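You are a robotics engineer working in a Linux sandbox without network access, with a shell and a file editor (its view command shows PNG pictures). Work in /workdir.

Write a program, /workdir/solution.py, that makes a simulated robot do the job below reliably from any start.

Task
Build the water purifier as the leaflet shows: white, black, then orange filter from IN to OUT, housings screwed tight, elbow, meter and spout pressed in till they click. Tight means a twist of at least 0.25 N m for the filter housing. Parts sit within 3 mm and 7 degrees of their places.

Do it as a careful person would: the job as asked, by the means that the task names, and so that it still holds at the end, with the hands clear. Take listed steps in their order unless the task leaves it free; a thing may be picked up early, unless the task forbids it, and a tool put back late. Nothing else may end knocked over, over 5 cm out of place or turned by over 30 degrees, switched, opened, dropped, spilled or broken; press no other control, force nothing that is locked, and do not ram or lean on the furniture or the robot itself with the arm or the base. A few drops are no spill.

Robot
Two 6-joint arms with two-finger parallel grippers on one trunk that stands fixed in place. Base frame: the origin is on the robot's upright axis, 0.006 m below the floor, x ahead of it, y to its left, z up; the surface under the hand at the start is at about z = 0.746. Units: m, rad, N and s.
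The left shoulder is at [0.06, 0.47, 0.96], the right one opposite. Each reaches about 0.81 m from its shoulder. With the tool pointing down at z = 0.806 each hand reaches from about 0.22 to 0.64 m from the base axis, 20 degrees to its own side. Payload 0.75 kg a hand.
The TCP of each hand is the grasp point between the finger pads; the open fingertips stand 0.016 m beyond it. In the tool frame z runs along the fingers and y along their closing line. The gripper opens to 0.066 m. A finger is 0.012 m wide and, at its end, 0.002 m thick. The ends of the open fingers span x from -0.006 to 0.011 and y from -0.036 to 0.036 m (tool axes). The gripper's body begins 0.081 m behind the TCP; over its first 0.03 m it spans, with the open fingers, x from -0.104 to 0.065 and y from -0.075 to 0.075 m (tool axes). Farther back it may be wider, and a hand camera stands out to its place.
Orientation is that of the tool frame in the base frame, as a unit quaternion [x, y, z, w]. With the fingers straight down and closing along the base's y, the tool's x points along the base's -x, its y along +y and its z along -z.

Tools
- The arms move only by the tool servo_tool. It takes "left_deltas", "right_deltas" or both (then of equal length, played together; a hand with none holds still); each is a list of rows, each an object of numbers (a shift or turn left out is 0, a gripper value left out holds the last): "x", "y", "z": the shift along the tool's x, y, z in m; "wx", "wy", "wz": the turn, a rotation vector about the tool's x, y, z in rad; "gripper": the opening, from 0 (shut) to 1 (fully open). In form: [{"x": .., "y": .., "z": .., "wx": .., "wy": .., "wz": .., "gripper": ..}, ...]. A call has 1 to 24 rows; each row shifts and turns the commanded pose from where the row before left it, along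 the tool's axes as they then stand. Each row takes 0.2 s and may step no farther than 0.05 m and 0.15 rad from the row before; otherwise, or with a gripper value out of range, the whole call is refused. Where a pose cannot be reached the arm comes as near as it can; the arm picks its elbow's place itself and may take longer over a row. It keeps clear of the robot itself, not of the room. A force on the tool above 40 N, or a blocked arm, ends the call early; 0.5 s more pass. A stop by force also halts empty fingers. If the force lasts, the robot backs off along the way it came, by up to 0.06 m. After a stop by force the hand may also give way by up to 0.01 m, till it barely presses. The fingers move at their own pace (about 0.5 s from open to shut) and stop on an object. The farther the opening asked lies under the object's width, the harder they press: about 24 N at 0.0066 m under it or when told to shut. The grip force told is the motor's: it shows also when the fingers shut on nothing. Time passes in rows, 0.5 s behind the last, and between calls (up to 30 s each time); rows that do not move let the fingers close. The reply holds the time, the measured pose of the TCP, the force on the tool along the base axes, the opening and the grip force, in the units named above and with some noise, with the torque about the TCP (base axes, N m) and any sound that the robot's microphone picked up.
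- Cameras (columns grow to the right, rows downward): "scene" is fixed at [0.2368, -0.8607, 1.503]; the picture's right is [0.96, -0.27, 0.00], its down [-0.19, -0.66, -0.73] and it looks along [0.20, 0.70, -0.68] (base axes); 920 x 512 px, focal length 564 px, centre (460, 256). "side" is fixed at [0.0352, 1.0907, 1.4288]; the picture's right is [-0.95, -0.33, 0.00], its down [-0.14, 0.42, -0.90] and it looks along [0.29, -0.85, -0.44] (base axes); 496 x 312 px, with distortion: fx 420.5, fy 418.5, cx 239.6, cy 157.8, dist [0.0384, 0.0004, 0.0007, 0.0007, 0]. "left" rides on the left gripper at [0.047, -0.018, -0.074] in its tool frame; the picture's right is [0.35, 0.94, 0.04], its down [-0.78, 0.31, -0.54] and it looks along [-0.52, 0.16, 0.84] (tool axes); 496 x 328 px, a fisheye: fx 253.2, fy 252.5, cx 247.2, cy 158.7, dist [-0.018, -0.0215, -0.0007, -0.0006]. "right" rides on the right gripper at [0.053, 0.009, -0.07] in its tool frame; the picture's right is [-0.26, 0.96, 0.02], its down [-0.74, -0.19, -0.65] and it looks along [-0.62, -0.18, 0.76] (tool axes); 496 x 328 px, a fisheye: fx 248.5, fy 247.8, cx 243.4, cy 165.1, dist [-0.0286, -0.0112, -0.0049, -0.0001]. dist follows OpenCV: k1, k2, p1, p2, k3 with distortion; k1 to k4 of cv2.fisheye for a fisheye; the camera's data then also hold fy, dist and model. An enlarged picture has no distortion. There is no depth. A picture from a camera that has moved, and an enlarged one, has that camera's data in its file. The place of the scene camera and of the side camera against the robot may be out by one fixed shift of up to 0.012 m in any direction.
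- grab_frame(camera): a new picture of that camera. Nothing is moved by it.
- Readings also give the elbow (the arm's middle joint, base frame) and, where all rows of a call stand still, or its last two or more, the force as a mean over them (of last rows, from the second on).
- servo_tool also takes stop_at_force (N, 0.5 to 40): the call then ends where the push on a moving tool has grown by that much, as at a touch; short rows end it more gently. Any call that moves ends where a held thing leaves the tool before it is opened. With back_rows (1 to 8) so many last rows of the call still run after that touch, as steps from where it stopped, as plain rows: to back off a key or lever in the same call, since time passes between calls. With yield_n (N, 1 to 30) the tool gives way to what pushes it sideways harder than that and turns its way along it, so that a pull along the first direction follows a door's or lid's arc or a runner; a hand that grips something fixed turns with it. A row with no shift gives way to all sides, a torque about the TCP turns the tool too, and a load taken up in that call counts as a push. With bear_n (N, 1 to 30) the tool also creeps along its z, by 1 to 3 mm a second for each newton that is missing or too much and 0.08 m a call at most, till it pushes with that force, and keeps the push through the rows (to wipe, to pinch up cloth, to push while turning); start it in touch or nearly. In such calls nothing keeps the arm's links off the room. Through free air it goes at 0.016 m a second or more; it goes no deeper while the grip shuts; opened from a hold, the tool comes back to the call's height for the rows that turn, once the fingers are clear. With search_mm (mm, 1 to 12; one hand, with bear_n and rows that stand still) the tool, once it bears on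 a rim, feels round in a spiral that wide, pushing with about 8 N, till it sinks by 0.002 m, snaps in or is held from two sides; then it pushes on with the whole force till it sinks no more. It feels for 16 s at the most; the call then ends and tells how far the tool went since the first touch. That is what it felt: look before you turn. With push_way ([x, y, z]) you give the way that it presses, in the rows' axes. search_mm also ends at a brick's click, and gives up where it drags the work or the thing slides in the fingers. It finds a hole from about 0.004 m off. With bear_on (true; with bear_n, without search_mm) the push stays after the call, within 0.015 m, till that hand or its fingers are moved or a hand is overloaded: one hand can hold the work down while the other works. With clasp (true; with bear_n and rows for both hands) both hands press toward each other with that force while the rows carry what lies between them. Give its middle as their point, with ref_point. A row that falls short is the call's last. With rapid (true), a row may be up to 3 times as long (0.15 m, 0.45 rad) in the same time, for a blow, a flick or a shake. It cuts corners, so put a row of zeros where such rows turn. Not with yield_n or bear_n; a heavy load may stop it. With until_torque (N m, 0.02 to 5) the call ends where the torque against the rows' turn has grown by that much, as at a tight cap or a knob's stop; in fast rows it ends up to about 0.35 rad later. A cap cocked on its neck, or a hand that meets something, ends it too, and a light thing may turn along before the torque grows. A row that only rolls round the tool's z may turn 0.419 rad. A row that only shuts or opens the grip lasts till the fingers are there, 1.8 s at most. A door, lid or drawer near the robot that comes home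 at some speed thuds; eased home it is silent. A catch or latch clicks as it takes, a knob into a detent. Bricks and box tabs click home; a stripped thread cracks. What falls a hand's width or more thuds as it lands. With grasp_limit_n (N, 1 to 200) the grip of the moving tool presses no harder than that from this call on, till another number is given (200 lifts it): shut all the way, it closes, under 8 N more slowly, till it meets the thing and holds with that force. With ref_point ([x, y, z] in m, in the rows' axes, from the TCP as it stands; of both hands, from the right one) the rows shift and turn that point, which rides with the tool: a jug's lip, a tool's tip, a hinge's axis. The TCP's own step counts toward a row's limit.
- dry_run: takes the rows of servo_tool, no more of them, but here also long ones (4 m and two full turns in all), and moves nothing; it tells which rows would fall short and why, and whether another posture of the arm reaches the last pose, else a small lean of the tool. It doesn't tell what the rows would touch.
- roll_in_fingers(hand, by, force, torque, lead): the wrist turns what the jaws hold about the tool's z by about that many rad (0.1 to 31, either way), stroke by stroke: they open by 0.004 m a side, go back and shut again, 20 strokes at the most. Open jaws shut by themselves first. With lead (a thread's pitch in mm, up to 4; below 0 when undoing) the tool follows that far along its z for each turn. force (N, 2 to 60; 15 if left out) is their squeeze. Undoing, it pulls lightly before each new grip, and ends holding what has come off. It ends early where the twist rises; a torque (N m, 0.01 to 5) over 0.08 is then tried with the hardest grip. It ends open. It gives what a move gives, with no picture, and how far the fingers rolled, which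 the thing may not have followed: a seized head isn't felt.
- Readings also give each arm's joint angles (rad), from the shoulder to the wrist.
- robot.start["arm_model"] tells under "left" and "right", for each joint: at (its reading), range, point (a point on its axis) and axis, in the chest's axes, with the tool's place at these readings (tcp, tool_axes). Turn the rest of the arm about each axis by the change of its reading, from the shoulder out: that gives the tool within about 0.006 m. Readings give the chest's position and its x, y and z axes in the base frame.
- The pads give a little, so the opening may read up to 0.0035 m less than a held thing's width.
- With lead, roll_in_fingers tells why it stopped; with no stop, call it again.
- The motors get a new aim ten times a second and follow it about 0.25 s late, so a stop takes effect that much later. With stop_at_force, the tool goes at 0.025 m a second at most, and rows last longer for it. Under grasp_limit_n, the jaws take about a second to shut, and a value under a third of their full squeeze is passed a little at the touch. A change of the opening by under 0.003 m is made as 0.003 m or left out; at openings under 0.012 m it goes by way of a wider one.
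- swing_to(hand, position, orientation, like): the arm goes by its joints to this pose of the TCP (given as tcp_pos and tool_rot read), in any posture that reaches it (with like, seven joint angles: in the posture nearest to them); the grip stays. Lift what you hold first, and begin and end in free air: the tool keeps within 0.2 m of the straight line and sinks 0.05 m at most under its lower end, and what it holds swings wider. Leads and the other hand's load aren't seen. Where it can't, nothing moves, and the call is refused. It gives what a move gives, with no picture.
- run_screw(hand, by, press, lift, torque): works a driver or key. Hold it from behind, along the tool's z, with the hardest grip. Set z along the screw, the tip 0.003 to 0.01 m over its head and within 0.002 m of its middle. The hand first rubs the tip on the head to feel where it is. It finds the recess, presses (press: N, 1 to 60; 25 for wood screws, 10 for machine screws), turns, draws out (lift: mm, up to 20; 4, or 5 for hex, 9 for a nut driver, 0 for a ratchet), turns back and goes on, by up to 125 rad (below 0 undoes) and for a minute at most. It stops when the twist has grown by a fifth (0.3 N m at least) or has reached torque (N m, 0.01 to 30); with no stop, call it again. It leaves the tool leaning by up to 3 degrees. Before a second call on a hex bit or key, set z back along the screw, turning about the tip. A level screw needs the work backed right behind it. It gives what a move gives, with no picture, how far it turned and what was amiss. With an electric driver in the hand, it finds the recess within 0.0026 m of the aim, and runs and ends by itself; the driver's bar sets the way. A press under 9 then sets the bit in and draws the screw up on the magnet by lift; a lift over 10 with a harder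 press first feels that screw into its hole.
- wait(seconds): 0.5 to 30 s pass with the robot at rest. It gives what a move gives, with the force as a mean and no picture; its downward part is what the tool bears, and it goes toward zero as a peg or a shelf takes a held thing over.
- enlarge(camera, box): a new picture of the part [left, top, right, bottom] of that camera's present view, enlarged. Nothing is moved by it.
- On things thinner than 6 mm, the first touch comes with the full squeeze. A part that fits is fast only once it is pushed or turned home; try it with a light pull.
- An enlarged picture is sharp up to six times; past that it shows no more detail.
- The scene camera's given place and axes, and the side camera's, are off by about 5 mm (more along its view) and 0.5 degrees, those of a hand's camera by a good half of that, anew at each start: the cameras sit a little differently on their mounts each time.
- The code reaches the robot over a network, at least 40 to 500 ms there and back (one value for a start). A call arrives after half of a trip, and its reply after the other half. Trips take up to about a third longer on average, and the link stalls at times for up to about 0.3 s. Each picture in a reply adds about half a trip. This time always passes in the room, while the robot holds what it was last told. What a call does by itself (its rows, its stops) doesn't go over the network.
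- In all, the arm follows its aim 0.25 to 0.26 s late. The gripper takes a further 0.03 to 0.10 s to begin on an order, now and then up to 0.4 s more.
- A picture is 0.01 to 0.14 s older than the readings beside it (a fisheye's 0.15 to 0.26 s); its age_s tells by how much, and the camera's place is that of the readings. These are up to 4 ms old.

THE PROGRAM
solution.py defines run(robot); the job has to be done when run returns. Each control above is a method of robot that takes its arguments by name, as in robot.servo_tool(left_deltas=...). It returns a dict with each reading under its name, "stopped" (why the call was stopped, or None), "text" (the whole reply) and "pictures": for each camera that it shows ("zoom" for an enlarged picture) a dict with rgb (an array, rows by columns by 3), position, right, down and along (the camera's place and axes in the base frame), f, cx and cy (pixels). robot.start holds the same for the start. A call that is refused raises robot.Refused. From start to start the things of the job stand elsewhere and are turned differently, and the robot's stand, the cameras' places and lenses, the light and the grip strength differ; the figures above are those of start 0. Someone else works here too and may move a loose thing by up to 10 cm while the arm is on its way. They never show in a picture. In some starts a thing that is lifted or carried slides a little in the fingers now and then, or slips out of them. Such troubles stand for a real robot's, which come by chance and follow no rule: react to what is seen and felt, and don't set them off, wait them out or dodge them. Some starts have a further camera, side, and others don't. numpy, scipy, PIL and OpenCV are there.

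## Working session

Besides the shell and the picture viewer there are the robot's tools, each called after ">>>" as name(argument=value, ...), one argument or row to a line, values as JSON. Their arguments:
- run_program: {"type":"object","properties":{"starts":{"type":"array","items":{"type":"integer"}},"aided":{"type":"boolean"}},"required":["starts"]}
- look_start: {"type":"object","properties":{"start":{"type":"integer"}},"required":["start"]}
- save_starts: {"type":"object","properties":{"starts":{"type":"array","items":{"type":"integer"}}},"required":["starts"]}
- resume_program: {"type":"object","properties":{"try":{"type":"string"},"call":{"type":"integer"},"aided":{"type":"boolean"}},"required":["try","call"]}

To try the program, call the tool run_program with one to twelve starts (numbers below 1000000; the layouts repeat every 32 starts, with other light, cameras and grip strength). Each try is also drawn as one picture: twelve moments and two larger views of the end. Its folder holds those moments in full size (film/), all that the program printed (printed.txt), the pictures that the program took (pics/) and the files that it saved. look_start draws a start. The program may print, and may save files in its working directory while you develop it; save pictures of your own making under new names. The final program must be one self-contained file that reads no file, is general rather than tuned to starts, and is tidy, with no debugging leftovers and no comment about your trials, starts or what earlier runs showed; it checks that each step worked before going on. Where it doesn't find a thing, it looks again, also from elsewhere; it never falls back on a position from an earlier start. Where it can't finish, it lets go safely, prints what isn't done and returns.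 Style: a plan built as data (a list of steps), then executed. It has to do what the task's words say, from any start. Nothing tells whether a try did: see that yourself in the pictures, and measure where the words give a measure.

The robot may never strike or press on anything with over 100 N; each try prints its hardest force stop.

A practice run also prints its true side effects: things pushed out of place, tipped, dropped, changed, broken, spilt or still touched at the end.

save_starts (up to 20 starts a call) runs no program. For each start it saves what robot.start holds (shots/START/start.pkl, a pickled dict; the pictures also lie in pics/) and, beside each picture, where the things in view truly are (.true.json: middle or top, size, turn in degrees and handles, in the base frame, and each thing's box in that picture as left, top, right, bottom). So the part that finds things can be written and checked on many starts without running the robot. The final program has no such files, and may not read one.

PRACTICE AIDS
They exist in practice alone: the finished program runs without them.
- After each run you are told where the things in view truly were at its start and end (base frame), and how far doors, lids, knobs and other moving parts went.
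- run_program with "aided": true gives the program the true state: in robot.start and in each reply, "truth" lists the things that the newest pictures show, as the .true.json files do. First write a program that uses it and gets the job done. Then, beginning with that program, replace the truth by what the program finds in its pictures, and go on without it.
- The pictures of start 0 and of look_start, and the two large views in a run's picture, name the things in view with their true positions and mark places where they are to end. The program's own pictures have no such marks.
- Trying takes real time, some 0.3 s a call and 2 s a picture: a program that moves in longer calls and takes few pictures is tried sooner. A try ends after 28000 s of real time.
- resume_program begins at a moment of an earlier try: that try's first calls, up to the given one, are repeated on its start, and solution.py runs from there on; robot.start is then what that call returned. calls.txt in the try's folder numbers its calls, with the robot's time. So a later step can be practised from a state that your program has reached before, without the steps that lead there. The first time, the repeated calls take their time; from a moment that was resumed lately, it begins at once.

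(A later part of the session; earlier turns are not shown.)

View /workdir/v/a.png

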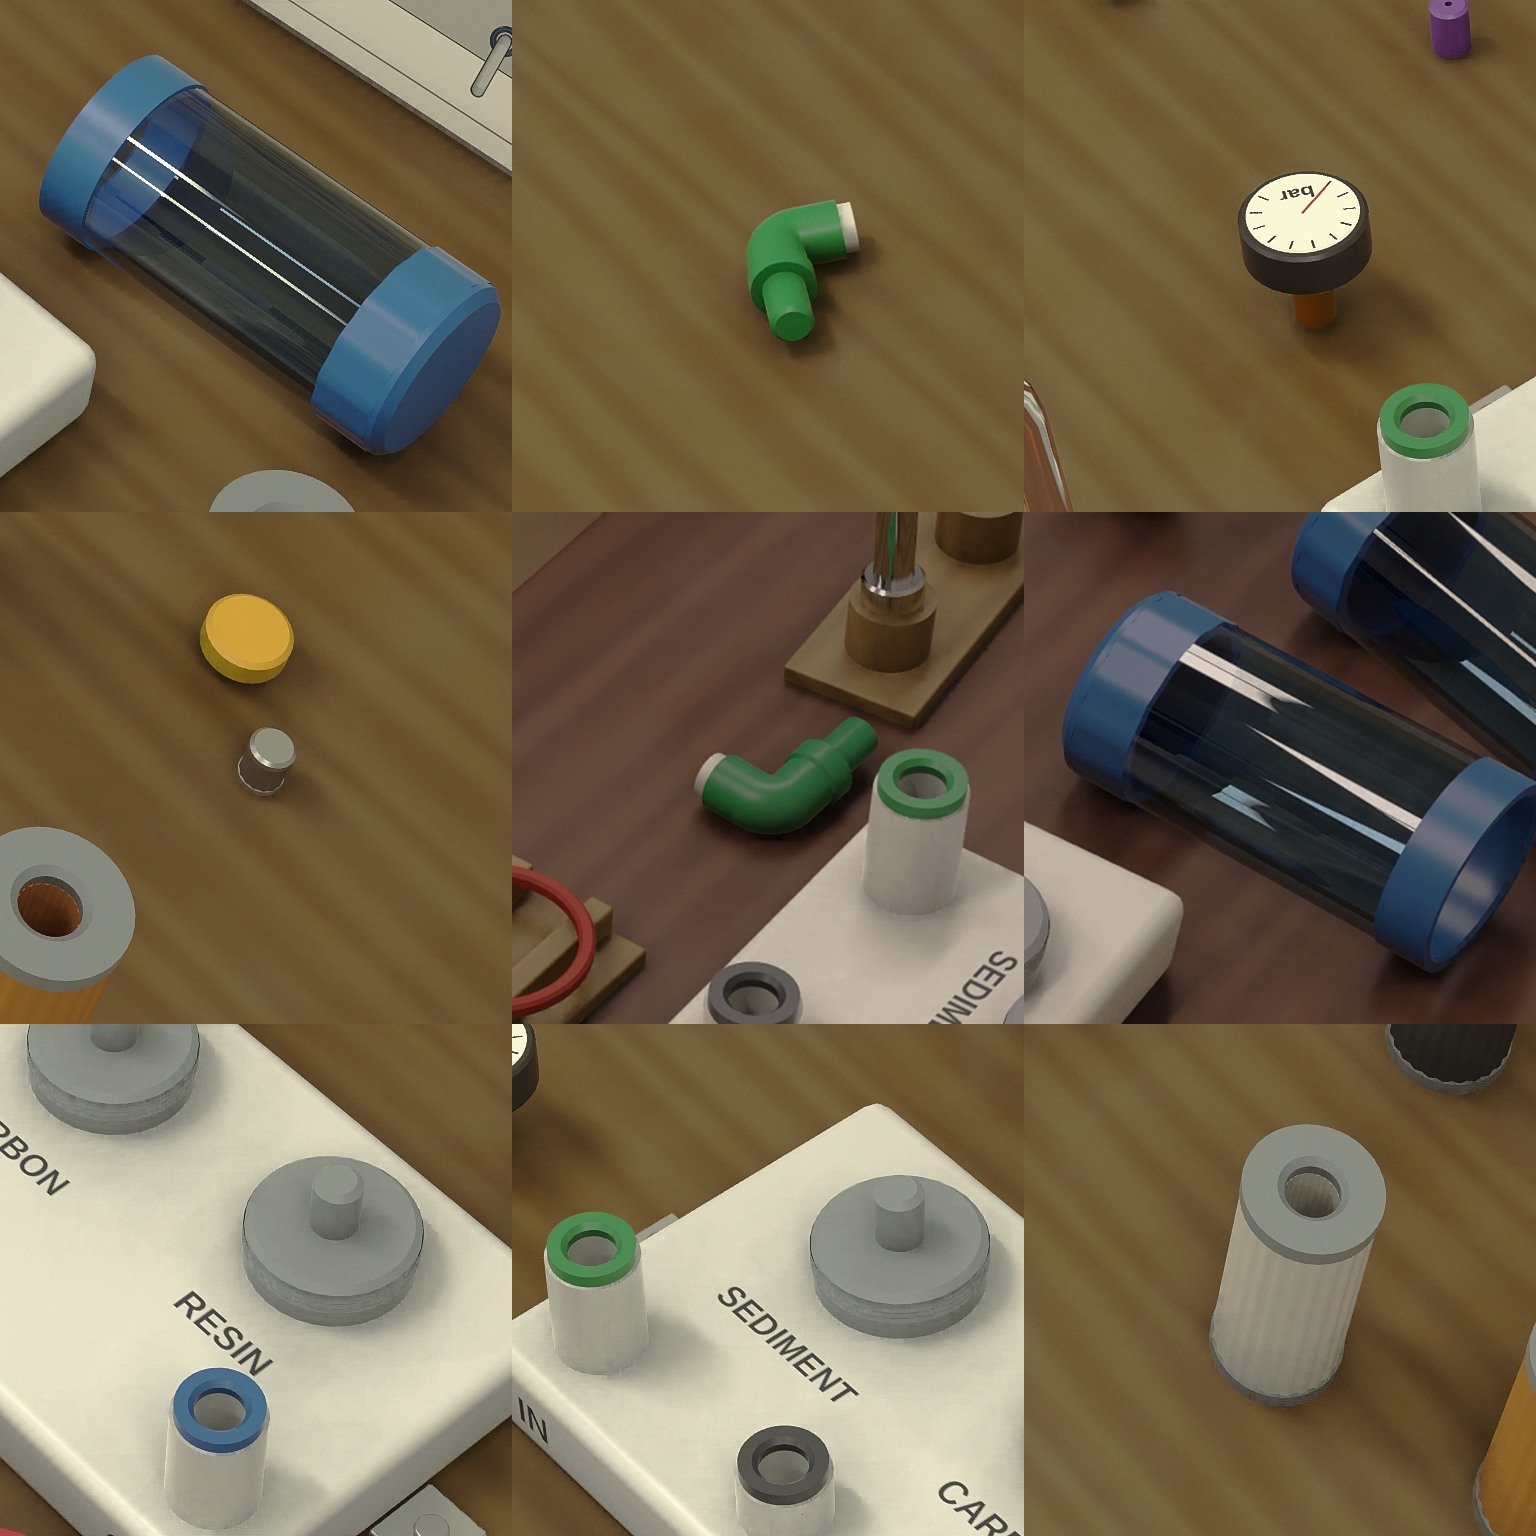

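```bash
cd /workdir
cat > src/a_geometry.py <<'EOF'
"""Builds the water purifier as its leaflet shows.

Known shapes are fitted to the edges in the pictures. One Kalman filter holds where the parts, the cameras and the
hands truly are, so that each grasp and each insertion is steered by what the hand's own camera sees.
"""
import heapq
import itertools
from collections import namedtuple

import cv2
import numpy as np
from scipy.spatial import ConvexHull
from scipy.spatial.transform import Rotation

cv2.setNumThreads(1)

MM = 1e-3
DEG = np.pi / 180
X, Y, Z = np.eye(3)
HANDS = ("left", "right")


class Trouble(Exception):
    """A step did not work; it may be tried again."""


# ---------------------------------------------------------------------------------------------------- geometry

def unit(v):
    v = np.asarray(v, float)
    return v / (np.linalg.norm(v, axis=-1, keepdims=True) + 1e-12)


def norm(v):
    return float(np.linalg.norm(v))


def wrap(angle):
    return (angle + np.pi) % (2 * np.pi) - np.pi


def cross(a, b):
    return a[..., [1, 2, 0]] * b[..., [2, 0, 1]] - a[..., [2, 0, 1]] * b[..., [1, 2, 0]]


def skew(v):
    return np.array([[0, -v[2], v[1]], [v[2], 0, -v[0]], [-v[1], v[0], 0]])


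def turn(vector):
    """Rotation matrix of a rotation vector."""
    return cv2.Rodrigues(np.asarray(vector, float))[0]


def turn_vector(matrix):
    return Rotation.from_matrix(matrix).as_rotvec()


def turn_onto(a, b):
    """The smallest rotation that takes direction a to direction b."""
    axis = cross(a, b)
    if norm(axis) < 1e-9:
        return np.eye(3) if a @ b > 0 else turn(np.pi * across(a)[0])
    return turn(unit(axis) * np.arctan2(norm(axis), a @ b))


def across(axis):
    """Two unit vectors square to the axis and to each other."""
    u = unit(cross(Y if abs(axis[1]) < 0.9 else X, axis))
    return u, cross(axis, u)


def angle_between(a, b):
    return float(np.arctan2(norm(cross(a, b)), a @ b))


def pose(position=(0, 0, 0), rotation=np.eye(3)):
    matrix = np.eye(4)
    matrix[:3, :3], matrix[:3, 3] = rotation, position
    return matrix


def inverse(frame):
    return pose(-frame[:3, :3].T @ frame[:3, 3], frame[:3, :3].T)


def apply(frame, points):
    return points @ frame[:3, :3].T + frame[:3, 3]


def shifted(frame, shift):
    return pose(frame[:3, 3] + shift, frame[:3, :3])


def nudged(frame, twist, pivot=None):
    """The frame shifted by twist[:3] and turned by twist[3:] about the pivot, which is its origin by default."""
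    pivot = frame[:3, 3] if pivot is None else pivot
    rotation = turn(twist[3:])
    return pose(pivot + twist[:3] + rotation @ (frame[:3, 3] - pivot), rotation @ frame[:3, :3])


def twist_between(a, b):
    return np.r_[b[:3, 3] - a[:3, 3], turn_vector(b[:3, :3] @ a[:3, :3].T)]


def lever(offset):
    """Takes a twist about one point to the same twist about a point that lies so far from it."""
    matrix = np.eye(6)
    matrix[:3, 3:] = -skew(offset)
    return matrix


def yaw_of(direction):
    return float(np.arctan2(direction[1], direction[0]))


def ramp(value, low, high):
    return np.clip((value - low) / (high - low), 0, 1)

EOF
cat > src/b_shape.py <<'EOF'

# ------------------------------------------------------------------------------------------------------ shapes

class Shape:
    """The outline of a thing, given in mm: its edges, the solids that hide things and samples of its colours."""

    def __init__(self, spacing=2.0):
        self.spacing = spacing
        self.edges = np.zeros((0, 8))
        self.spots = np.zeros((0, 3))
        self.colours = []
        self.rods = np.zeros((0, 7))
        self.hulls = []

    def _add_edges(self, points, tangents, radius, pitch):
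        rows = np.c_[points * MM, unit(tangents), np.full(len(points), radius * MM), np.full(len(points), pitch * MM)]
        self.edges = np.vstack([self.edges, rows])

    def _count(self, length, least=1):
        return max(least, int(length / self.spacing + 0.4321))

    def path(self, points, radius=0.0):
        """A sharp edge through the points or, with a radius, both outlines of a tube round them."""
        points = np.asarray(points, float)
        steps = np.diff(points, axis=0)
        for side in {radius, -radius}:
            self._add_edges(points[:-1] + steps / 2, steps, side, np.linalg.norm(steps, axis=1).mean())

    def line(self, a, b, radius=0.0):
        self.path(np.linspace(a, b, self._count(norm(np.subtract(a, b))) + 1), radius)

    def _round(self, centre, radius, axis, count):
        u, v = across(np.asarray(axis, float))
        angles = np.linspace(0, 2 * np.pi, count, endpoint=False)[:, None]
        outward = np.cos(angles) * u + np.sin(angles) * v
        return centre + radius * outward, outward

    def circle(self, centre, radius, axis=Z, thickness=0.0):
        count = self._count(2 * np.pi * radius, 20)
        points, outward = self._round(centre, radius, axis, count)
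        for side in {thickness, -thickness}:
            self._add_edges(points, cross(np.asarray(axis, float), outward), side, 2 * np.pi * radius / count)

    def rod(self, a, b, radius):
        self.rods = np.vstack([self.rods, np.r_[a, b, radius] * MM])

    def hull(self, corners):
        corners = np.asarray(corners, float) * MM
        self.hulls.append((corners, np.unique(ConvexHull(corners).equations.round(7), axis=0)))

    def paint(self, points, colour):
        self.spots = np.vstack([self.spots, np.asarray(points, float) * MM])
        self.colours += [colour] * len(points)

    def paint_round(self, centre, radius, colour, axis=Z, count=10):
        self.paint(self._round(centre, radius, axis, count)[0], colour)

    def drum(self, radius, low, high, colour=None, at=(0, 0, 0), axis=Z, rims=(True, True)):
        """A cylinder from low to high along the axis."""
        a, b = np.add(at, low * axis), np.add(at, high * axis)
        self.rod(a, b, radius)
        self.line(a, b, radius)
        for end, sharp in zip((a, b), rims):
            if sharp:
                self.circle(end, radius, axis)
        if colour:
            for share in (0.5,) if high - low < 20 else (0.2, 0.5, 0.8):
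                self.paint_round(a + share * (b - a), radius, colour, axis)

    def pipe(self, points, radius):
        self.path(points, radius)
        for a, b in zip(points[:-1:2], points[2::2]):
            self.rod(a, b, radius - 0.3)


def hidden_by(shape, points, eye, margin=-0.35 * MM):
    """Which points the shape's solids hide from the eye, all in the shape's frame."""
    rays = eye - points
    hidden = np.zeros(len(points), bool)
    with np.errstate(divide="ignore", invalid="ignore"):
        if len(shape.rods):
            starts, spans, radii = shape.rods[:, :3], shape.rods[:, 3:6] - shape.rods[:, :3], shape.rods[:, 6]
            axes, lengths = unit(spans), np.linalg.norm(spans, axis=1)
            height, climb = points @ axes.T - (starts * axes).sum(1), rays @ axes.T
            a = (rays ** 2).sum(1)[:, None] - climb ** 2 + 1e-14
            b = (points * rays).sum(1)[:, None] - rays @ starts.T - height * climb
            c = ((points ** 2).sum(1)[:, None] - 2 * points @ starts.T + (starts ** 2).sum(1) - height ** 2
                 - (radii + margin) ** 2)
            root = np.sqrt(b * b - a * c)
            foot, top = (-margin - height) / climb, (lengths + margin - height) / climb
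            enter = np.maximum(np.maximum((-b - root) / a, np.minimum(foot, top)), 0)
            leave = np.minimum(np.minimum((-b + root) / a, np.maximum(foot, top)), 1)
            hidden |= (enter < leave).any(1)
        for _, planes in shape.hulls:
            climb = rays @ planes[:, :3].T
            crossing = (margin - planes[:, 3] - points @ planes[:, :3].T) / climb
            enter = np.where(climb < 0, crossing, 0).max(1)
            leave = np.where(climb >= 0, crossing, 1).min(1)
            hidden |= np.maximum(enter, 0) < np.minimum(leave, 1)
    return hidden


def outline(shape, eye):
    """The shape's edge points as they appear from the eye, in the shape's frame."""
    points, tangents, radii = shape.edges[:, :3], shape.edges[:, 3:6], shape.edges[:, 6:7]
    toward = eye - points
    toward -= tangents * (toward * tangents).sum(1, keepdims=True)
    ratio = np.minimum(np.abs(radii) / (np.linalg.norm(toward, axis=1, keepdims=True) + 1e-9), 1)
    toward = unit(toward)
    return points + np.abs(radii) * ratio * toward + radii * np.sqrt(1 - ratio ** 2) * cross(tangents, toward)

EOF
cat > tools/ba.py <<'EOF'
# offline bundle adjustment of shape parameters
import sys,pickle,numpy as np,cv2
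exec(open('/workdir/src/a_geometry.py').read()); exec(open('/workdir/src/b_shape.py').read())
np.set_printoptions(precision=2,suppress=True,linewidth=200)
def camframe(c):
    R=np.c_[c['right'],c['down'],c['along']]; u,_,vt=np.linalg.svd(R); return pose(c['position'],u@vt)
class V:
    def __init__(s,c):
        s.rgb=c['rgb']; s.f=c['f']; s.c=np.array([c['cx'],c['cy']])-.5; s.T=camframe(c); s._F=None
    @property
    def F(s):
        if s._F is None: s._F=cv2.GaussianBlur(s.rgb.astype(np.float32),(0,0),.7).astype(np.float16)
        return s._F.astype(np.float32)
    def pr(s,Pc): return Pc[:,:2]/np.maximum(Pc[:,2:],1e-3)*s.f+s.c
MIX=np.array([[.33,.34,.33],[1,-1,0],[.5,.5,-1]],np.float32).T
def points(v,shape,rel,extra=()):
    eye=inverse(rel)[:3,3]; P=outline(shape,eye); Pc=apply(rel,P); uv=v.pr(Pc)
    t=v.pr(Pc+shape.edges[:,3:6]@rel[:3,:3].T*1e-4)-uv; ln=np.linalg.norm(t,axis=1)*1e4*shape.edges[:,7]; t=unit(t); n=np.c_[-t[:,1],t[:,0]]
    H,W=v.rgb.shape[:2]
    ok=~hidden_by(shape,P,eye)&(Pc[:,2]>.02)&(uv>4).all(1)&(uv[:,0]<W-5)&(uv[:,1]<H-5)
    for sh,r in extra: ok&=~hidden_by(sh,apply(inverse(r),Pc),inverse(r)[:3,3],.001)
    return Pc,uv,n,ok,np.minimum(ln/4,1)
def match(v,uv,n,W,sig,dark=0):
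    s=np.arange(-W-1.5,W+1.6,.5,dtype=np.float32); t=np.c_[n[:,1],-n[:,0]]; F=v.F
    pr=0
    for k in(-1,0,1):
        q=((uv+k*t)[:,None]+n[:,None]*s[None,:,None]).astype(np.float32)
        pr=pr+cv2.remap(F,q[...,0],q[...,1],cv2.INTER_CUBIC,borderMode=cv2.BORDER_REPLICATE)/3
    g=np.linalg.norm((pr[:,4:]-pr[:,:-4])@MIX,axis=2); lum=pr.mean(2)[:,2:-2]
    pk=(g[:,1:-1]>=g[:,:-2])&(g[:,1:-1]>g[:,2:]); ss=s[3:-3]; gg=g[:,1:-1]/(lum[:,1:-1]+40)
    sc=pk*(gg>.03)*gg/(gg+.1)*np.exp(-.5*(ss/sig)**2)
    i=sc.argmax(1); r=np.arange(len(i)); a,b,c=g[r,i],g[r,i+1],g[r,i+2]
    d=ss[i]+.5*np.clip(.5*(a-c)/(a-2*b+c-1e-9),-1,1); w=(sc[r,i]>0)*gg[r,i]/(gg[r,i]+.1)
    if dark: w=w*(lum.min(1)>dark)
    return d,w
def jac(v,Pc,n,piv):
    g=np.c_[n,-(n*Pc[:,:2]).sum(1)/Pc[:,2]]*v.f/Pc[:,2:]
    return np.c_[g,cross(Pc-piv,g)]
def fit(v,shape,rel,sched=((10,6),(8,4),(5,3),(4,2),(3,1.5),(3,1.2)),sd=(.02,.1),extra=(),dark=0):
    for W,sig in sched:
        Pc,uv,n,ok,ln=points(v,shape,rel,extra)
        if ok.sum()<10: return rel,0
        Pc,uv,n,ln=Pc[ok],uv[ok],n[ok],ln[ok]; d,w=match(v,uv,n,W,sig,dark); J=jac(v,Pc,n,rel[:3,3]); x=np.zeros(6)
        for it in range(4):
            ww=w*ln/(1+((d-J@x)/(sig*.5))**2)/sig**2
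            x=np.linalg.solve(J.T@(J*ww[:,None])+np.diag([sd[0]**-2]*3+[sd[1]**-2]*3),J.T@(ww*d))
        rel=nudged(rel,x)
    return rel,float((ln*(w>0)*(np.abs(d-J@x)<1)).sum()/ln.sum())
def draw(v,shape,rel,k=1,extra=(),img=None):
    im=cv2.resize(v.rgb,None,fx=k,fy=k,interpolation=cv2.INTER_CUBIC) if img is None else img
    Pc,uv,n,ok,ln=points(v,shape,rel,extra)
    for p in uv[ok]: 
        x,y=np.round((p+.5)*k-.5).astype(int); im[y,x]=(255,0,255)
        if k>1: im[y,x+1]=(255,255,0)
    return im
def search(v,shape,rel,R,extra=()):
    Pc,uv,n,ok,ln=points(v,shape,rel,extra)
    if ok.sum()<10: return rel,0
    F=cv2.GaussianBlur(v.F,(0,0),.7); G=F@MIX; lum=F.mean(2)+40
    gx=cv2.Sobel(G,-1,1,0)/4; gy=cv2.Sobel(G,-1,0,1)/4; E=[]
    for k in range(8):
        a=k*np.pi/8; p=np.linalg.norm(gx*np.cos(a)+gy*np.sin(a),axis=2)/lum; q=np.linalg.norm(-gx*np.sin(a)+gy*np.cos(a),axis=2)/lum
        e=np.maximum(p-q,0); E.append(np.pad(cv2.GaussianBlur((e/(e+.1)).astype(np.float32),(0,0),1.),R))
    S=0;b=np.round(np.arctan2(n[:,1],n[:,0])/np.pi*8).astype(int)%8
    for (x,y),k,l in zip(np.round(uv[ok]).astype(int),b[ok],ln[ok]): S=S+l*E[k][y:y+2*R+1,x:x+2*R+1]
    y,x=np.unravel_index(S.argmax(),S.shape); c=Pc[ok].mean(0); u=v.pr(c[None])[0]+[x-R,y-R]
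    Rr=turn_onto(unit(c),unit(np.r_[(u-v.c)/v.f,1]))
    return pose((0,0,0),Rr)@rel,S.max()/ln[ok].sum()
def bundle(build,par,free,obs,sched=((4,2),(3,1.5),(3,1.2),(3,1),(3,1)),psd=2.,dark=0):
    # obs: list of dict(v,rel,extra,prior sd)
    for W,sig in sched:
        sh=build(par); dsh=[build({**par,k:par[k]+1e-4}) for k in free]; m=len(free); A=np.eye(m)/psd**2; B=np.zeros(m); keep=[]; res=[]
        for o in obs:
            v,rel=o['v'],o['rel']; Pc,uv,n,ok,ln=points(v,sh,rel,o.get('extra',()))
            if ok.sum()<10: continue
            eye=inverse(rel)[:3,3]
            Js=np.array([((v.pr(apply(rel,outline(s2,eye)))-uv)*n).sum(1)/1e-4 for s2 in dsh]).T[ok]
            d,w=match(v,uv[ok],n[ok],W,sig,dark); J=jac(v,Pc[ok],n[ok],rel[:3,3]); ww=w*ln[ok]/(1+(d/(sig*.5))**2)**2
            Hpp=J.T@(J*ww[:,None])+np.diag([.02**-2]*3+[.1**-2]*3)+o.get('info',0); Hps=J.T@(Js*ww[:,None]); gp=J.T@(ww*d)
            if 'info' in o: gp=gp+o['info']@twist_between(rel,o['rel0'])
            Hi=np.linalg.inv(Hpp); A+=Js.T@(Js*ww[:,None])-Hps.T@Hi@Hps; B+=Js.T@(ww*d)-Hps.T@Hi@gp; keep.append((o,Hi,Hps,gp))
            o['q']=float((ln[ok]*(w>0)*(np.abs(d)<1)).sum()/ln[ok].sum()); res.append(np.sqrt((ww*d*d).sum()/ww.sum()))
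        x=np.linalg.solve(A,B)
        for o,Hi,Hps,gp in keep: o['rel']=nudged(o['rel'],Hi@(gp-Hps@x))
        par={**par,**{k:par[k]+e for k,e in zip(free,x)}}
    sd=np.sqrt(np.diag(np.linalg.inv(A)))*.4
    print('rms %.2f q %.2f'%(np.mean(res),np.mean([o.get('q',0) for o in obs])),', '.join('%s=%.2f(%.2f)'%(k,par[k],e) for k,e in zip(free,sd)))
    return par
def load(run): return pickle.load(open(f'/workdir/runs/{run}/log.pkl','rb'))
def save(im,name='a'): cv2.imwrite(f'/workdir/v/{name}.png',np.ascontiguousarray(im[...,::-1]))
def tile(ims,cols):
    h=max(i.shape[0] for i in ims);w=max(i.shape[1] for i in ims); M=np.zeros((h*((len(ims)+cols-1)//cols),w*cols,3),np.uint8)
    for k,i in enumerate(ims): M[k//cols*h:k//cols*h+i.shape[0],k%cols*w:k%cols*w+i.shape[1]]=i
    return M
EOF
cat > /tmp/t.py <<'EOF'
exec(open('/workdir/tools/ba.py').read())
import json
c=json.load(open('runs/001_start0/pics/006_zoom.json')); T=camframe(c)
def at(u,v,z):
    r=T[:3,:3]@[(u-c['cx'])/c['f'],(v-c['cy'])/c['f'],1]; return (T[:3,3]+r*(z-T[2,3])/r[2])*1e3
def height(base,u,v):
    r=T[:3,:3]@[(u-c['cx'])/c['f'],(v-c['cy'])/c['f'],1]; d=base[:2]/1e3-T[:2,3]; return (T[2,3]+r[2]*(d@r[:2])/(r[:2]@r[:2]))*1e3
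z0=.776
b=[at(443,128,z0),at(498,226,z0),at(559,338,z0)]; o=b[1]; y=unit(b[0]-b[2]); R=np.c_[cross(y,Z),y,Z]
print(o,np.degrees(yaw_of(R[:,0])))
for n,p,t in[('b0',(443,128),(444,117)),('b1',(498,226),(499,215)),('b2',(559,338),(561,323)),('sp',(498,226),(501,186)),('in',(303,118),(301,72)),('met',(345,203),(343,179)),('out',(446,417),(449,367)),('c1',(256,106),(0,0)),('c2',(474,63),(0,0)),('c3',(674,400),(0,0)),('c4',(418,460),(0,0))]:
    P=at(*p,z0); print(n,R.T@(P-o),height(P,*t)-776)
EOF
python3 /tmp/t.py
```

```text
[ 539.86 -147.29  776.  ] 1.5352580546905337
b0 [-0.47 90.12  0.  ] 8.650768734793814
b1 [0. 0. 0.] 8.55730092903218
b2 [ -0.47 -91.1    0.  ] 11.606963976601719
sp [0. 0. 0.] 30.630509315524023
in [-78.18 124.24   0.  ] 35.5753896595927
met [-77.08  44.34   0.  ] 18.562484331222663
out [ -77.07 -125.16    0.  ] 37.94485008092158
c1 [-102.25  143.68    0.  ] 102.34416063800472
c2 [ 39.53 143.39   0.  ] 93.41439661672052
c3 [  39.37 -149.53    0.  ] 304.126863451042
c4 [-100.17 -147.58   -0.  ] 311.7138223980594
```

```bash
cd /workdir; cat > tools/models0.py <<'EOF'
def manifold(p):
    s=Shape(3.0); e=p['e']; x0,x1,hy=p['x0'],p['x1'],p['hy']; H=p['H']
    cs=[(x0+e,-hy+e),(x1-e,-hy+e),(x1-e,hy-e),(x0+e,hy-e)]
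    for a,b in zip(cs,cs[1:]+cs[:1]):
        s.line((*a,-e),(*b,-e),e); s.line((*a,-e),(*a,-H+e),e); s.line((*a,-H+e),(*b,-H+e),e)
        s.rod((*a,-e),(*b,-e),e); s.rod((*a,-e),(*a,-H+e),e); s.rod((*a,-H+e),(*b,-H+e),e)
    for dx,dy,dz in((0,e,e),(e,0,e),(e,e,0)):
        s.hull([(x,y,z) for x in(x0+dx,x1-dx) for y in(-hy+dy,hy-dy) for z in(-dz,-H+dz)])
    # a rounded edge shows only its outer outline
    for y in(-p['pitch'],0,p['pitch']):
        s.drum(p['br'],0,p['bh'],at=(0,y,0))
        s.drum(p['sr'],p['bh'],p['sh'],at=(0,y,0),rims=(False,False)); s.circle((0,y,p['sh2']),p['sr2'])
    for y,h in((p['py'],p['ph']),(p['my'],p['mh']),(-p['py'],p['ph'])):
        at=(p['px'],y,0)
        s.drum(p['pr'],0,h-p['ch'],at=at,rims=(True,False)); s.drum(p['cr'],h-p['ch'],h,at=at); s.circle((p['px'],y,h),p['ir'])
    return s
PM=dict(e=5,x0=-102,x1=40,hy=147,H=30,pitch=90,br=24,bh=11,sr=6.7,sh=29,sh2=31,sr2=5,py=125,ph=36,my=45,mh=18,px=-77,pr=12,ch=4,cr=11,ir=8)
EOF
cat > /tmp/t.py <<'EOF'
exec(open('/workdir/tools/ba.py').read()); exec(open('/workdir/tools/models0.py').read())
L=load('004_start0'); M=pose((.5399,-.1473,.776),turn(Z*1.5*DEG)); sh=manifold(PM); obs=[]
for e in L:
    if e['name']=='enlarge' and e['tag'] in('man','cal','fing'):
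        v=V(e['r']['pictures']['zoom']); rel=inverse(v.T)@M
        rel,s=search(v,sh,rel,45); rel,q=fit(v,sh,rel,dark=0 if e['tag']=='man' else 45)
        print(e['tag'],e['k']['camera'],'%.2f %.2f'%(s,q),end=' | '); obs.append(dict(v=v,rel=rel,q=q,tag=e['tag']))
save(tile([draw(o['v'],sh,o['rel'])[:512,:920] for o in [obs[2],obs[5],obs[9],obs[23]]],2))
EOF
time python3 /tmp/t.py
```

```text
man scene 0.39 0.67 | man scene 0.26 0.54 | man scene 0.26 0.55 | man scene 0.27 0.52 | man side 0.22 0.37 | man side 0.24 0.37 | man side 0.17 0.30 | man side 0.12 0.24 | cal right 0.32 0.76 | cal right 0.28 0.53 | cal right 0.26 0.47 | cal right 0.24 0.49 | cal right 0.24 0.72 | cal right 0.32 0.64 | cal right 0.33 0.65 | cal right 0.22 0.64 | cal right 0.32 0.63 | cal right 0.24 0.47 | cal right 0.26 0.50 | cal right 0.31 0.71 | cal right 0.23 0.51 | cal right 0.25 0.43 | fing right 0.22 0.41 | fing right 0.21 0.40 | fing right 0.21 0.48 | fing right 0.20 0.47 | cal left 0.38 0.78 | cal left 0.39 0.73 | cal left 0.31 0.50 | cal left 0.32 0.64 | cal left 0.33 0.61 | cal left 0.32 0.55 | cal left 0.25 0.42 | cal left 0.28 0.36 | cal left 0.31 0.54 | cal left 0.33 0.47 | cal left 0.27 0.41 | cal left 0.24 0.26 | cal left 0.28 0.32 | cal left 0.27 0.47 | fing left 0.23 0.32 | fing left 0.23 0.29 | fing left 0.25 0.27 | fing left 0.29 0.42 | 
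real	0m7.344s
user	0m6.892s
sys	0m0.570s
```

View /workdir/v/a.png

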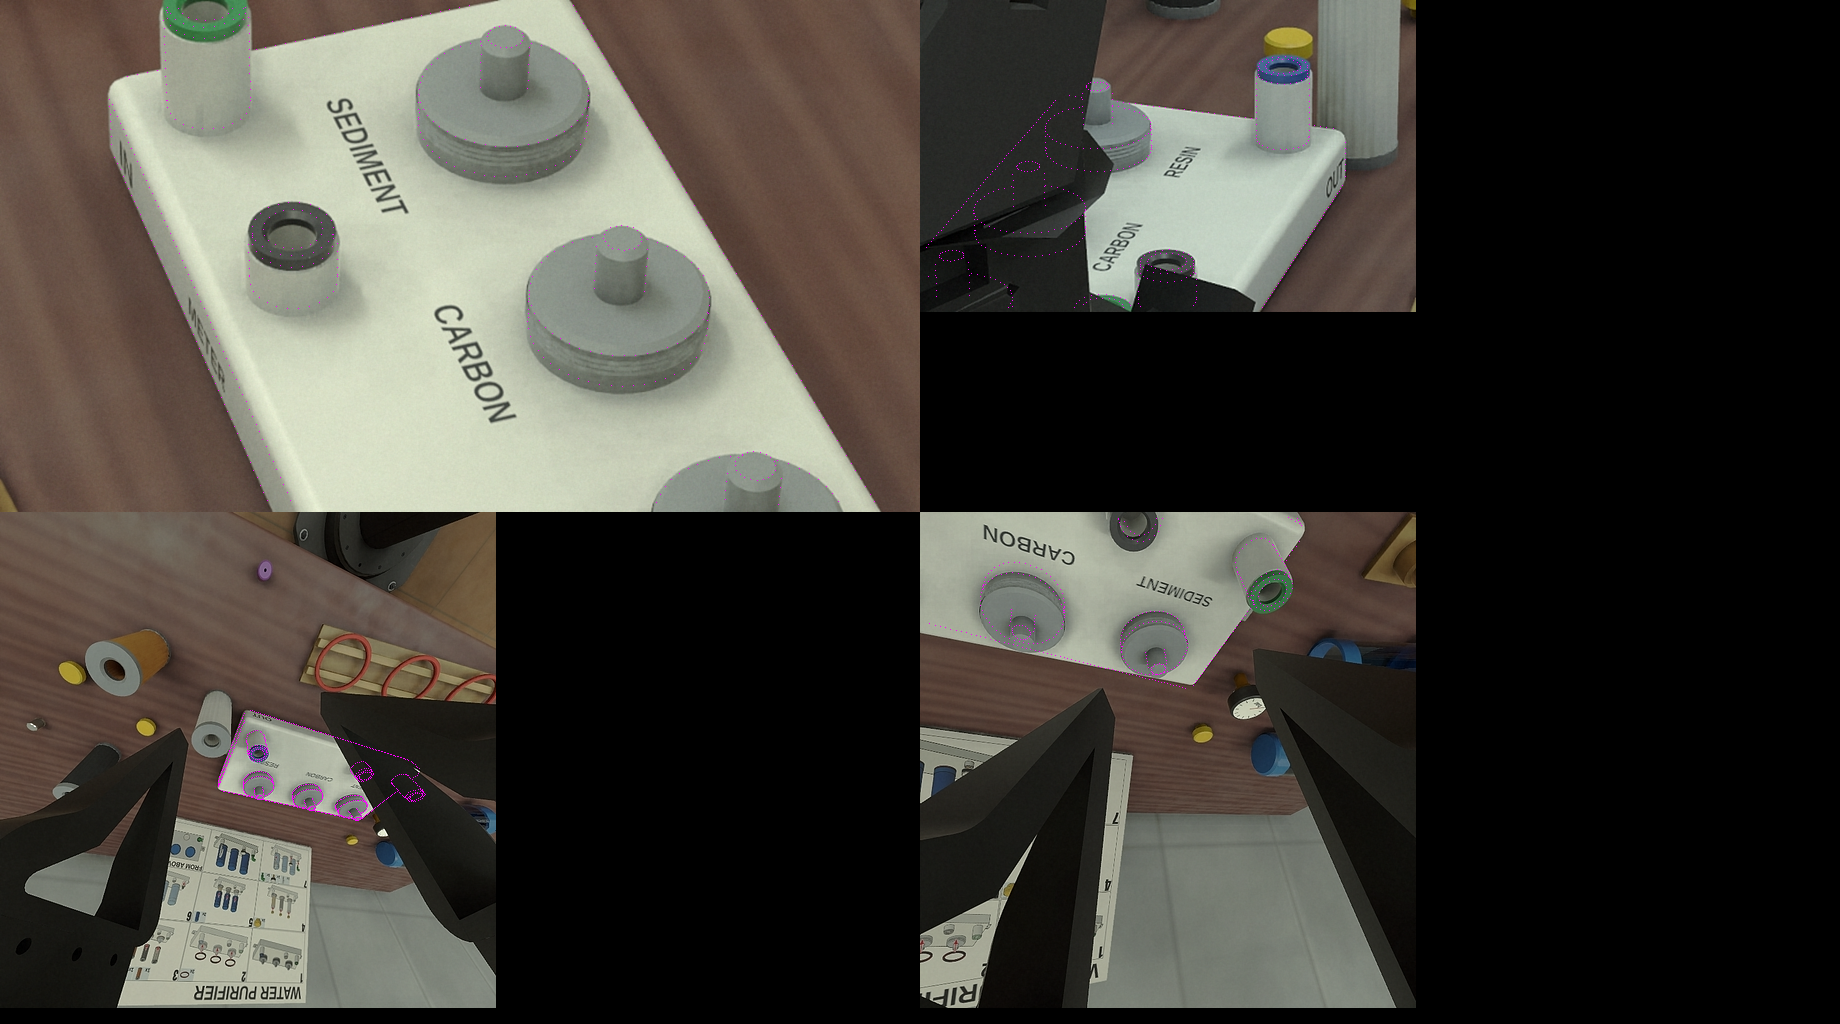

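```bash
cd /workdir; cat > /tmp/t.py <<'EOF'
exec(open('/workdir/tools/ba.py').read()); exec(open('/workdir/tools/models0.py').read())
P=dict(PM,bh=14); sh=manifold(P); obs=[]; MP={}
for st in(0,7,9):
    L=load(f'004_start{st}'); T=L[0]['r']['truth']; zt=[t for t in T if t['name']=='white filter'][0]['foot_top_z'][0]
    rings=np.array([t['centre'] for t in T if t['name']=='sealing ring']).mean(0)
    v=V([e for e in L if e['tag']=='wide'][0]['r']['pictures']['scene']); best=(0,)
    for dy in(-.05,0,.05):
      for yaw in range(-16,17,4):
        rel,s=search(v,sh,inverse(v.T)@pose((rings[0]+.19,rings[1]+dy,zt+.03),turn(Z*yaw*DEG)),50)
        if s>best[0]: best=(s,rel)
    rel,q=fit(v,sh,best[1]); M=v.T@rel; print(st,best[0],q,M[:3,3]*1e3,turn_vector(M[:3,:3])/DEG,zt); MP[st]=M
    for i,e in enumerate(L):
        if e['name']=='enlarge' and e['tag'] in('man','cal','fing'):
            v=V(e['r']['pictures']['zoom']); rel=inverse(v.T)@M
            rel,s=search(v,sh,rel,45); rel,q=fit(v,sh,rel,dark=45); rel,q=fit(v,sh,rel,dark=45)
            obs.append(dict(v=v,rel=rel,q=q,tag=e['tag'],cam=e['k']['camera'],st=st,i=i))
    del L
good=[o for o in obs if (o['cam']=='scene' and o['q']>.4) or o['q']>.6]; print(len(good))
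free=[k for k in P if k not in('pitch',)]
P=bundle(manifold,P,free,good,sched=((6,4),(5,3),(4,2),(4,2),(3,1.5),(3,1.2)),dark=45)
P=bundle(manifold,P,free,good,dark=45)
sh=manifold(P)
for o in obs: o['rel'],o['q']=fit(o['v'],sh,o['rel'],dark=45)
g=[o for o in obs if o['cam']=='scene']
save(tile([draw(g[9]['v'],sh,g[9]['rel'],2)[200:1000,300:1200],draw(g[11]['v'],sh,g[11]['rel'],2)[200:1000,300:1200]],2))
pickle.dump((P,MP,[{k:x for k,x in o.items() if k!='v'} for o in obs]),open('/tmp/man.pkl','wb'))
EOF
time python3 /tmp/t.py
```

```text
0 0.4309484988200006 0.8705288224418426 [ 537.24 -155.88  784.16] [-0.66 -0.48  1.62] 0.746
7 0.5221532231261553 0.8782742475017503 [503.91 -62.51 788.03] [-0.66 -1.27  1.09] 0.743
9 0.4346555778505503 0.8630502951988284 [577.54 108.47 763.82] [-0.17 -1.35 -5.42] 0.734
65Traceback (most recent call last):
  File "/tmp/t.py", line 20, in <module>
    P=bundle(manifold,P,free,good,sched=((6,4),(5,3),(4,2),(4,2),(3,1.5),(3,1.2)),dark=45)
  File "<string>", line 77, in bundle
ValueError: operands could not be broadcast together with shapes (1955,2) (1963,2) 

real	0m50.318s
user	0m46.957s
sys	0m3.175s
```

View /workdir/v/a.png

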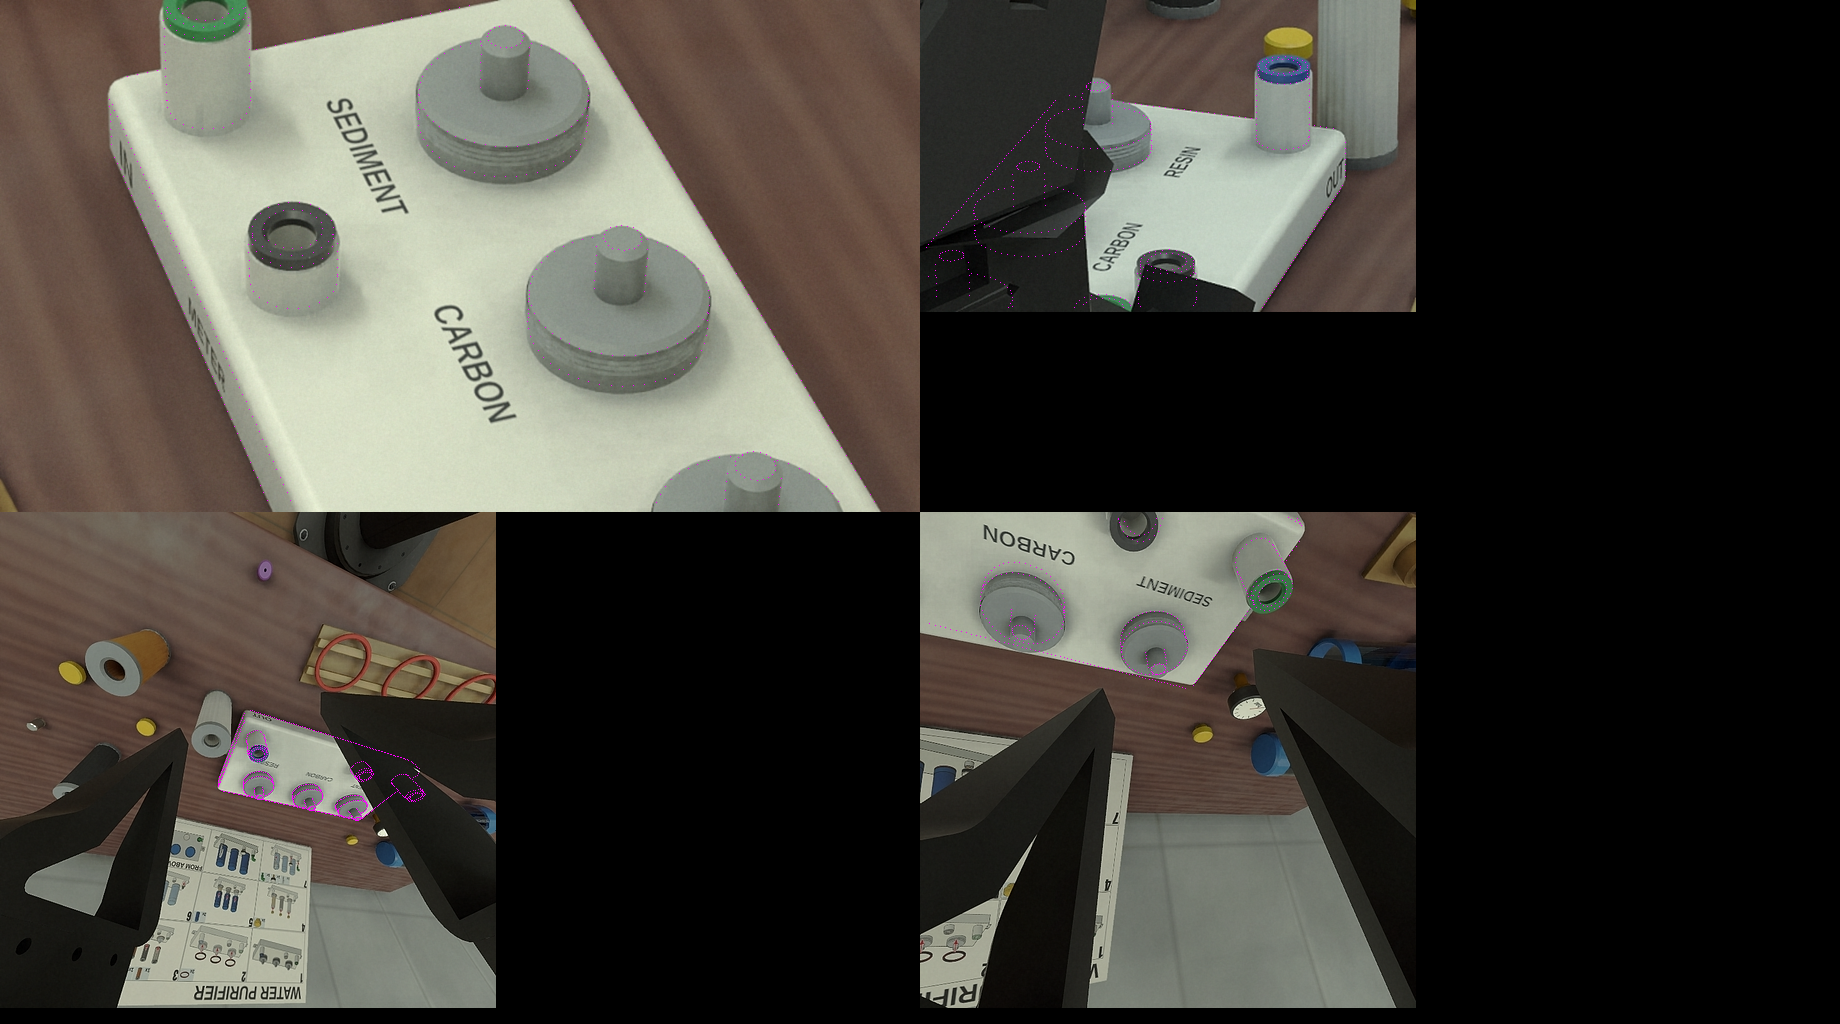

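```bash
cd /workdir; sed -i 's/for side in {radius, -radius}:/for side in (radius, -radius) if radius else (0.0,):/; s/for side in {thickness, -thickness}:/for side in (thickness, -thickness) if thickness else (0.0,):/' src/b_shape.py; sed -i 's/1e-4}) for k in free/1e-6}) for k in free/; s/sum(1)\/1e-4 for s2/sum(1)\/1e-6 for s2/' tools/ba.py; export OMP_NUM_THREADS=1; time python3 /tmp/t.py
```

```text
0 0.4309484988200006 0.870528822441841 [ 537.24 -155.88  784.16] [-0.66 -0.48  1.62] 0.746
7 0.5221532231261553 0.8782742475017506 [503.91 -62.51 788.03] [-0.66 -1.27  1.09] 0.743
9 0.4346555778505503 0.8630502951988258 [577.54 108.47 763.82] [-0.17 -1.35 -5.42] 0.734
65
rms 0.24 q 0.78 e=3.95(0.03), x0=-102.15(0.02), x1=41.44(0.02), hy=149.07(0.02), H=29.51(0.06), br=24.46(0.01), bh=14.03(0.02), sr=6.81(0.02), sh=29.00(0.80), sh2=31.98(0.03), sr2=7.00(0.02), py=125.16(0.02), ph=36.51(0.04), my=44.99(0.03), mh=18.20(0.05), px=-78.06(0.02), pr=12.81(0.01), ch=2.12(0.04), cr=12.16(0.01), ir=6.92(0.02)
rms 0.20 q 0.79 e=3.87(0.03), x0=-102.03(0.02), x1=41.53(0.02), hy=149.05(0.02), H=29.48(0.06), br=24.43(0.01), bh=14.05(0.02), sr=6.82(0.02), sh=29.00(0.80), sh2=32.05(0.03), sr2=7.04(0.01), py=124.98(0.02), ph=36.71(0.04), my=45.00(0.03), mh=18.68(0.04), px=-78.06(0.02), pr=12.98(0.01), ch=2.18(0.04), cr=12.25(0.01), ir=6.68(0.01)
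real	1m3.992s
user	1m0.542s
sys	0m2.917s
```

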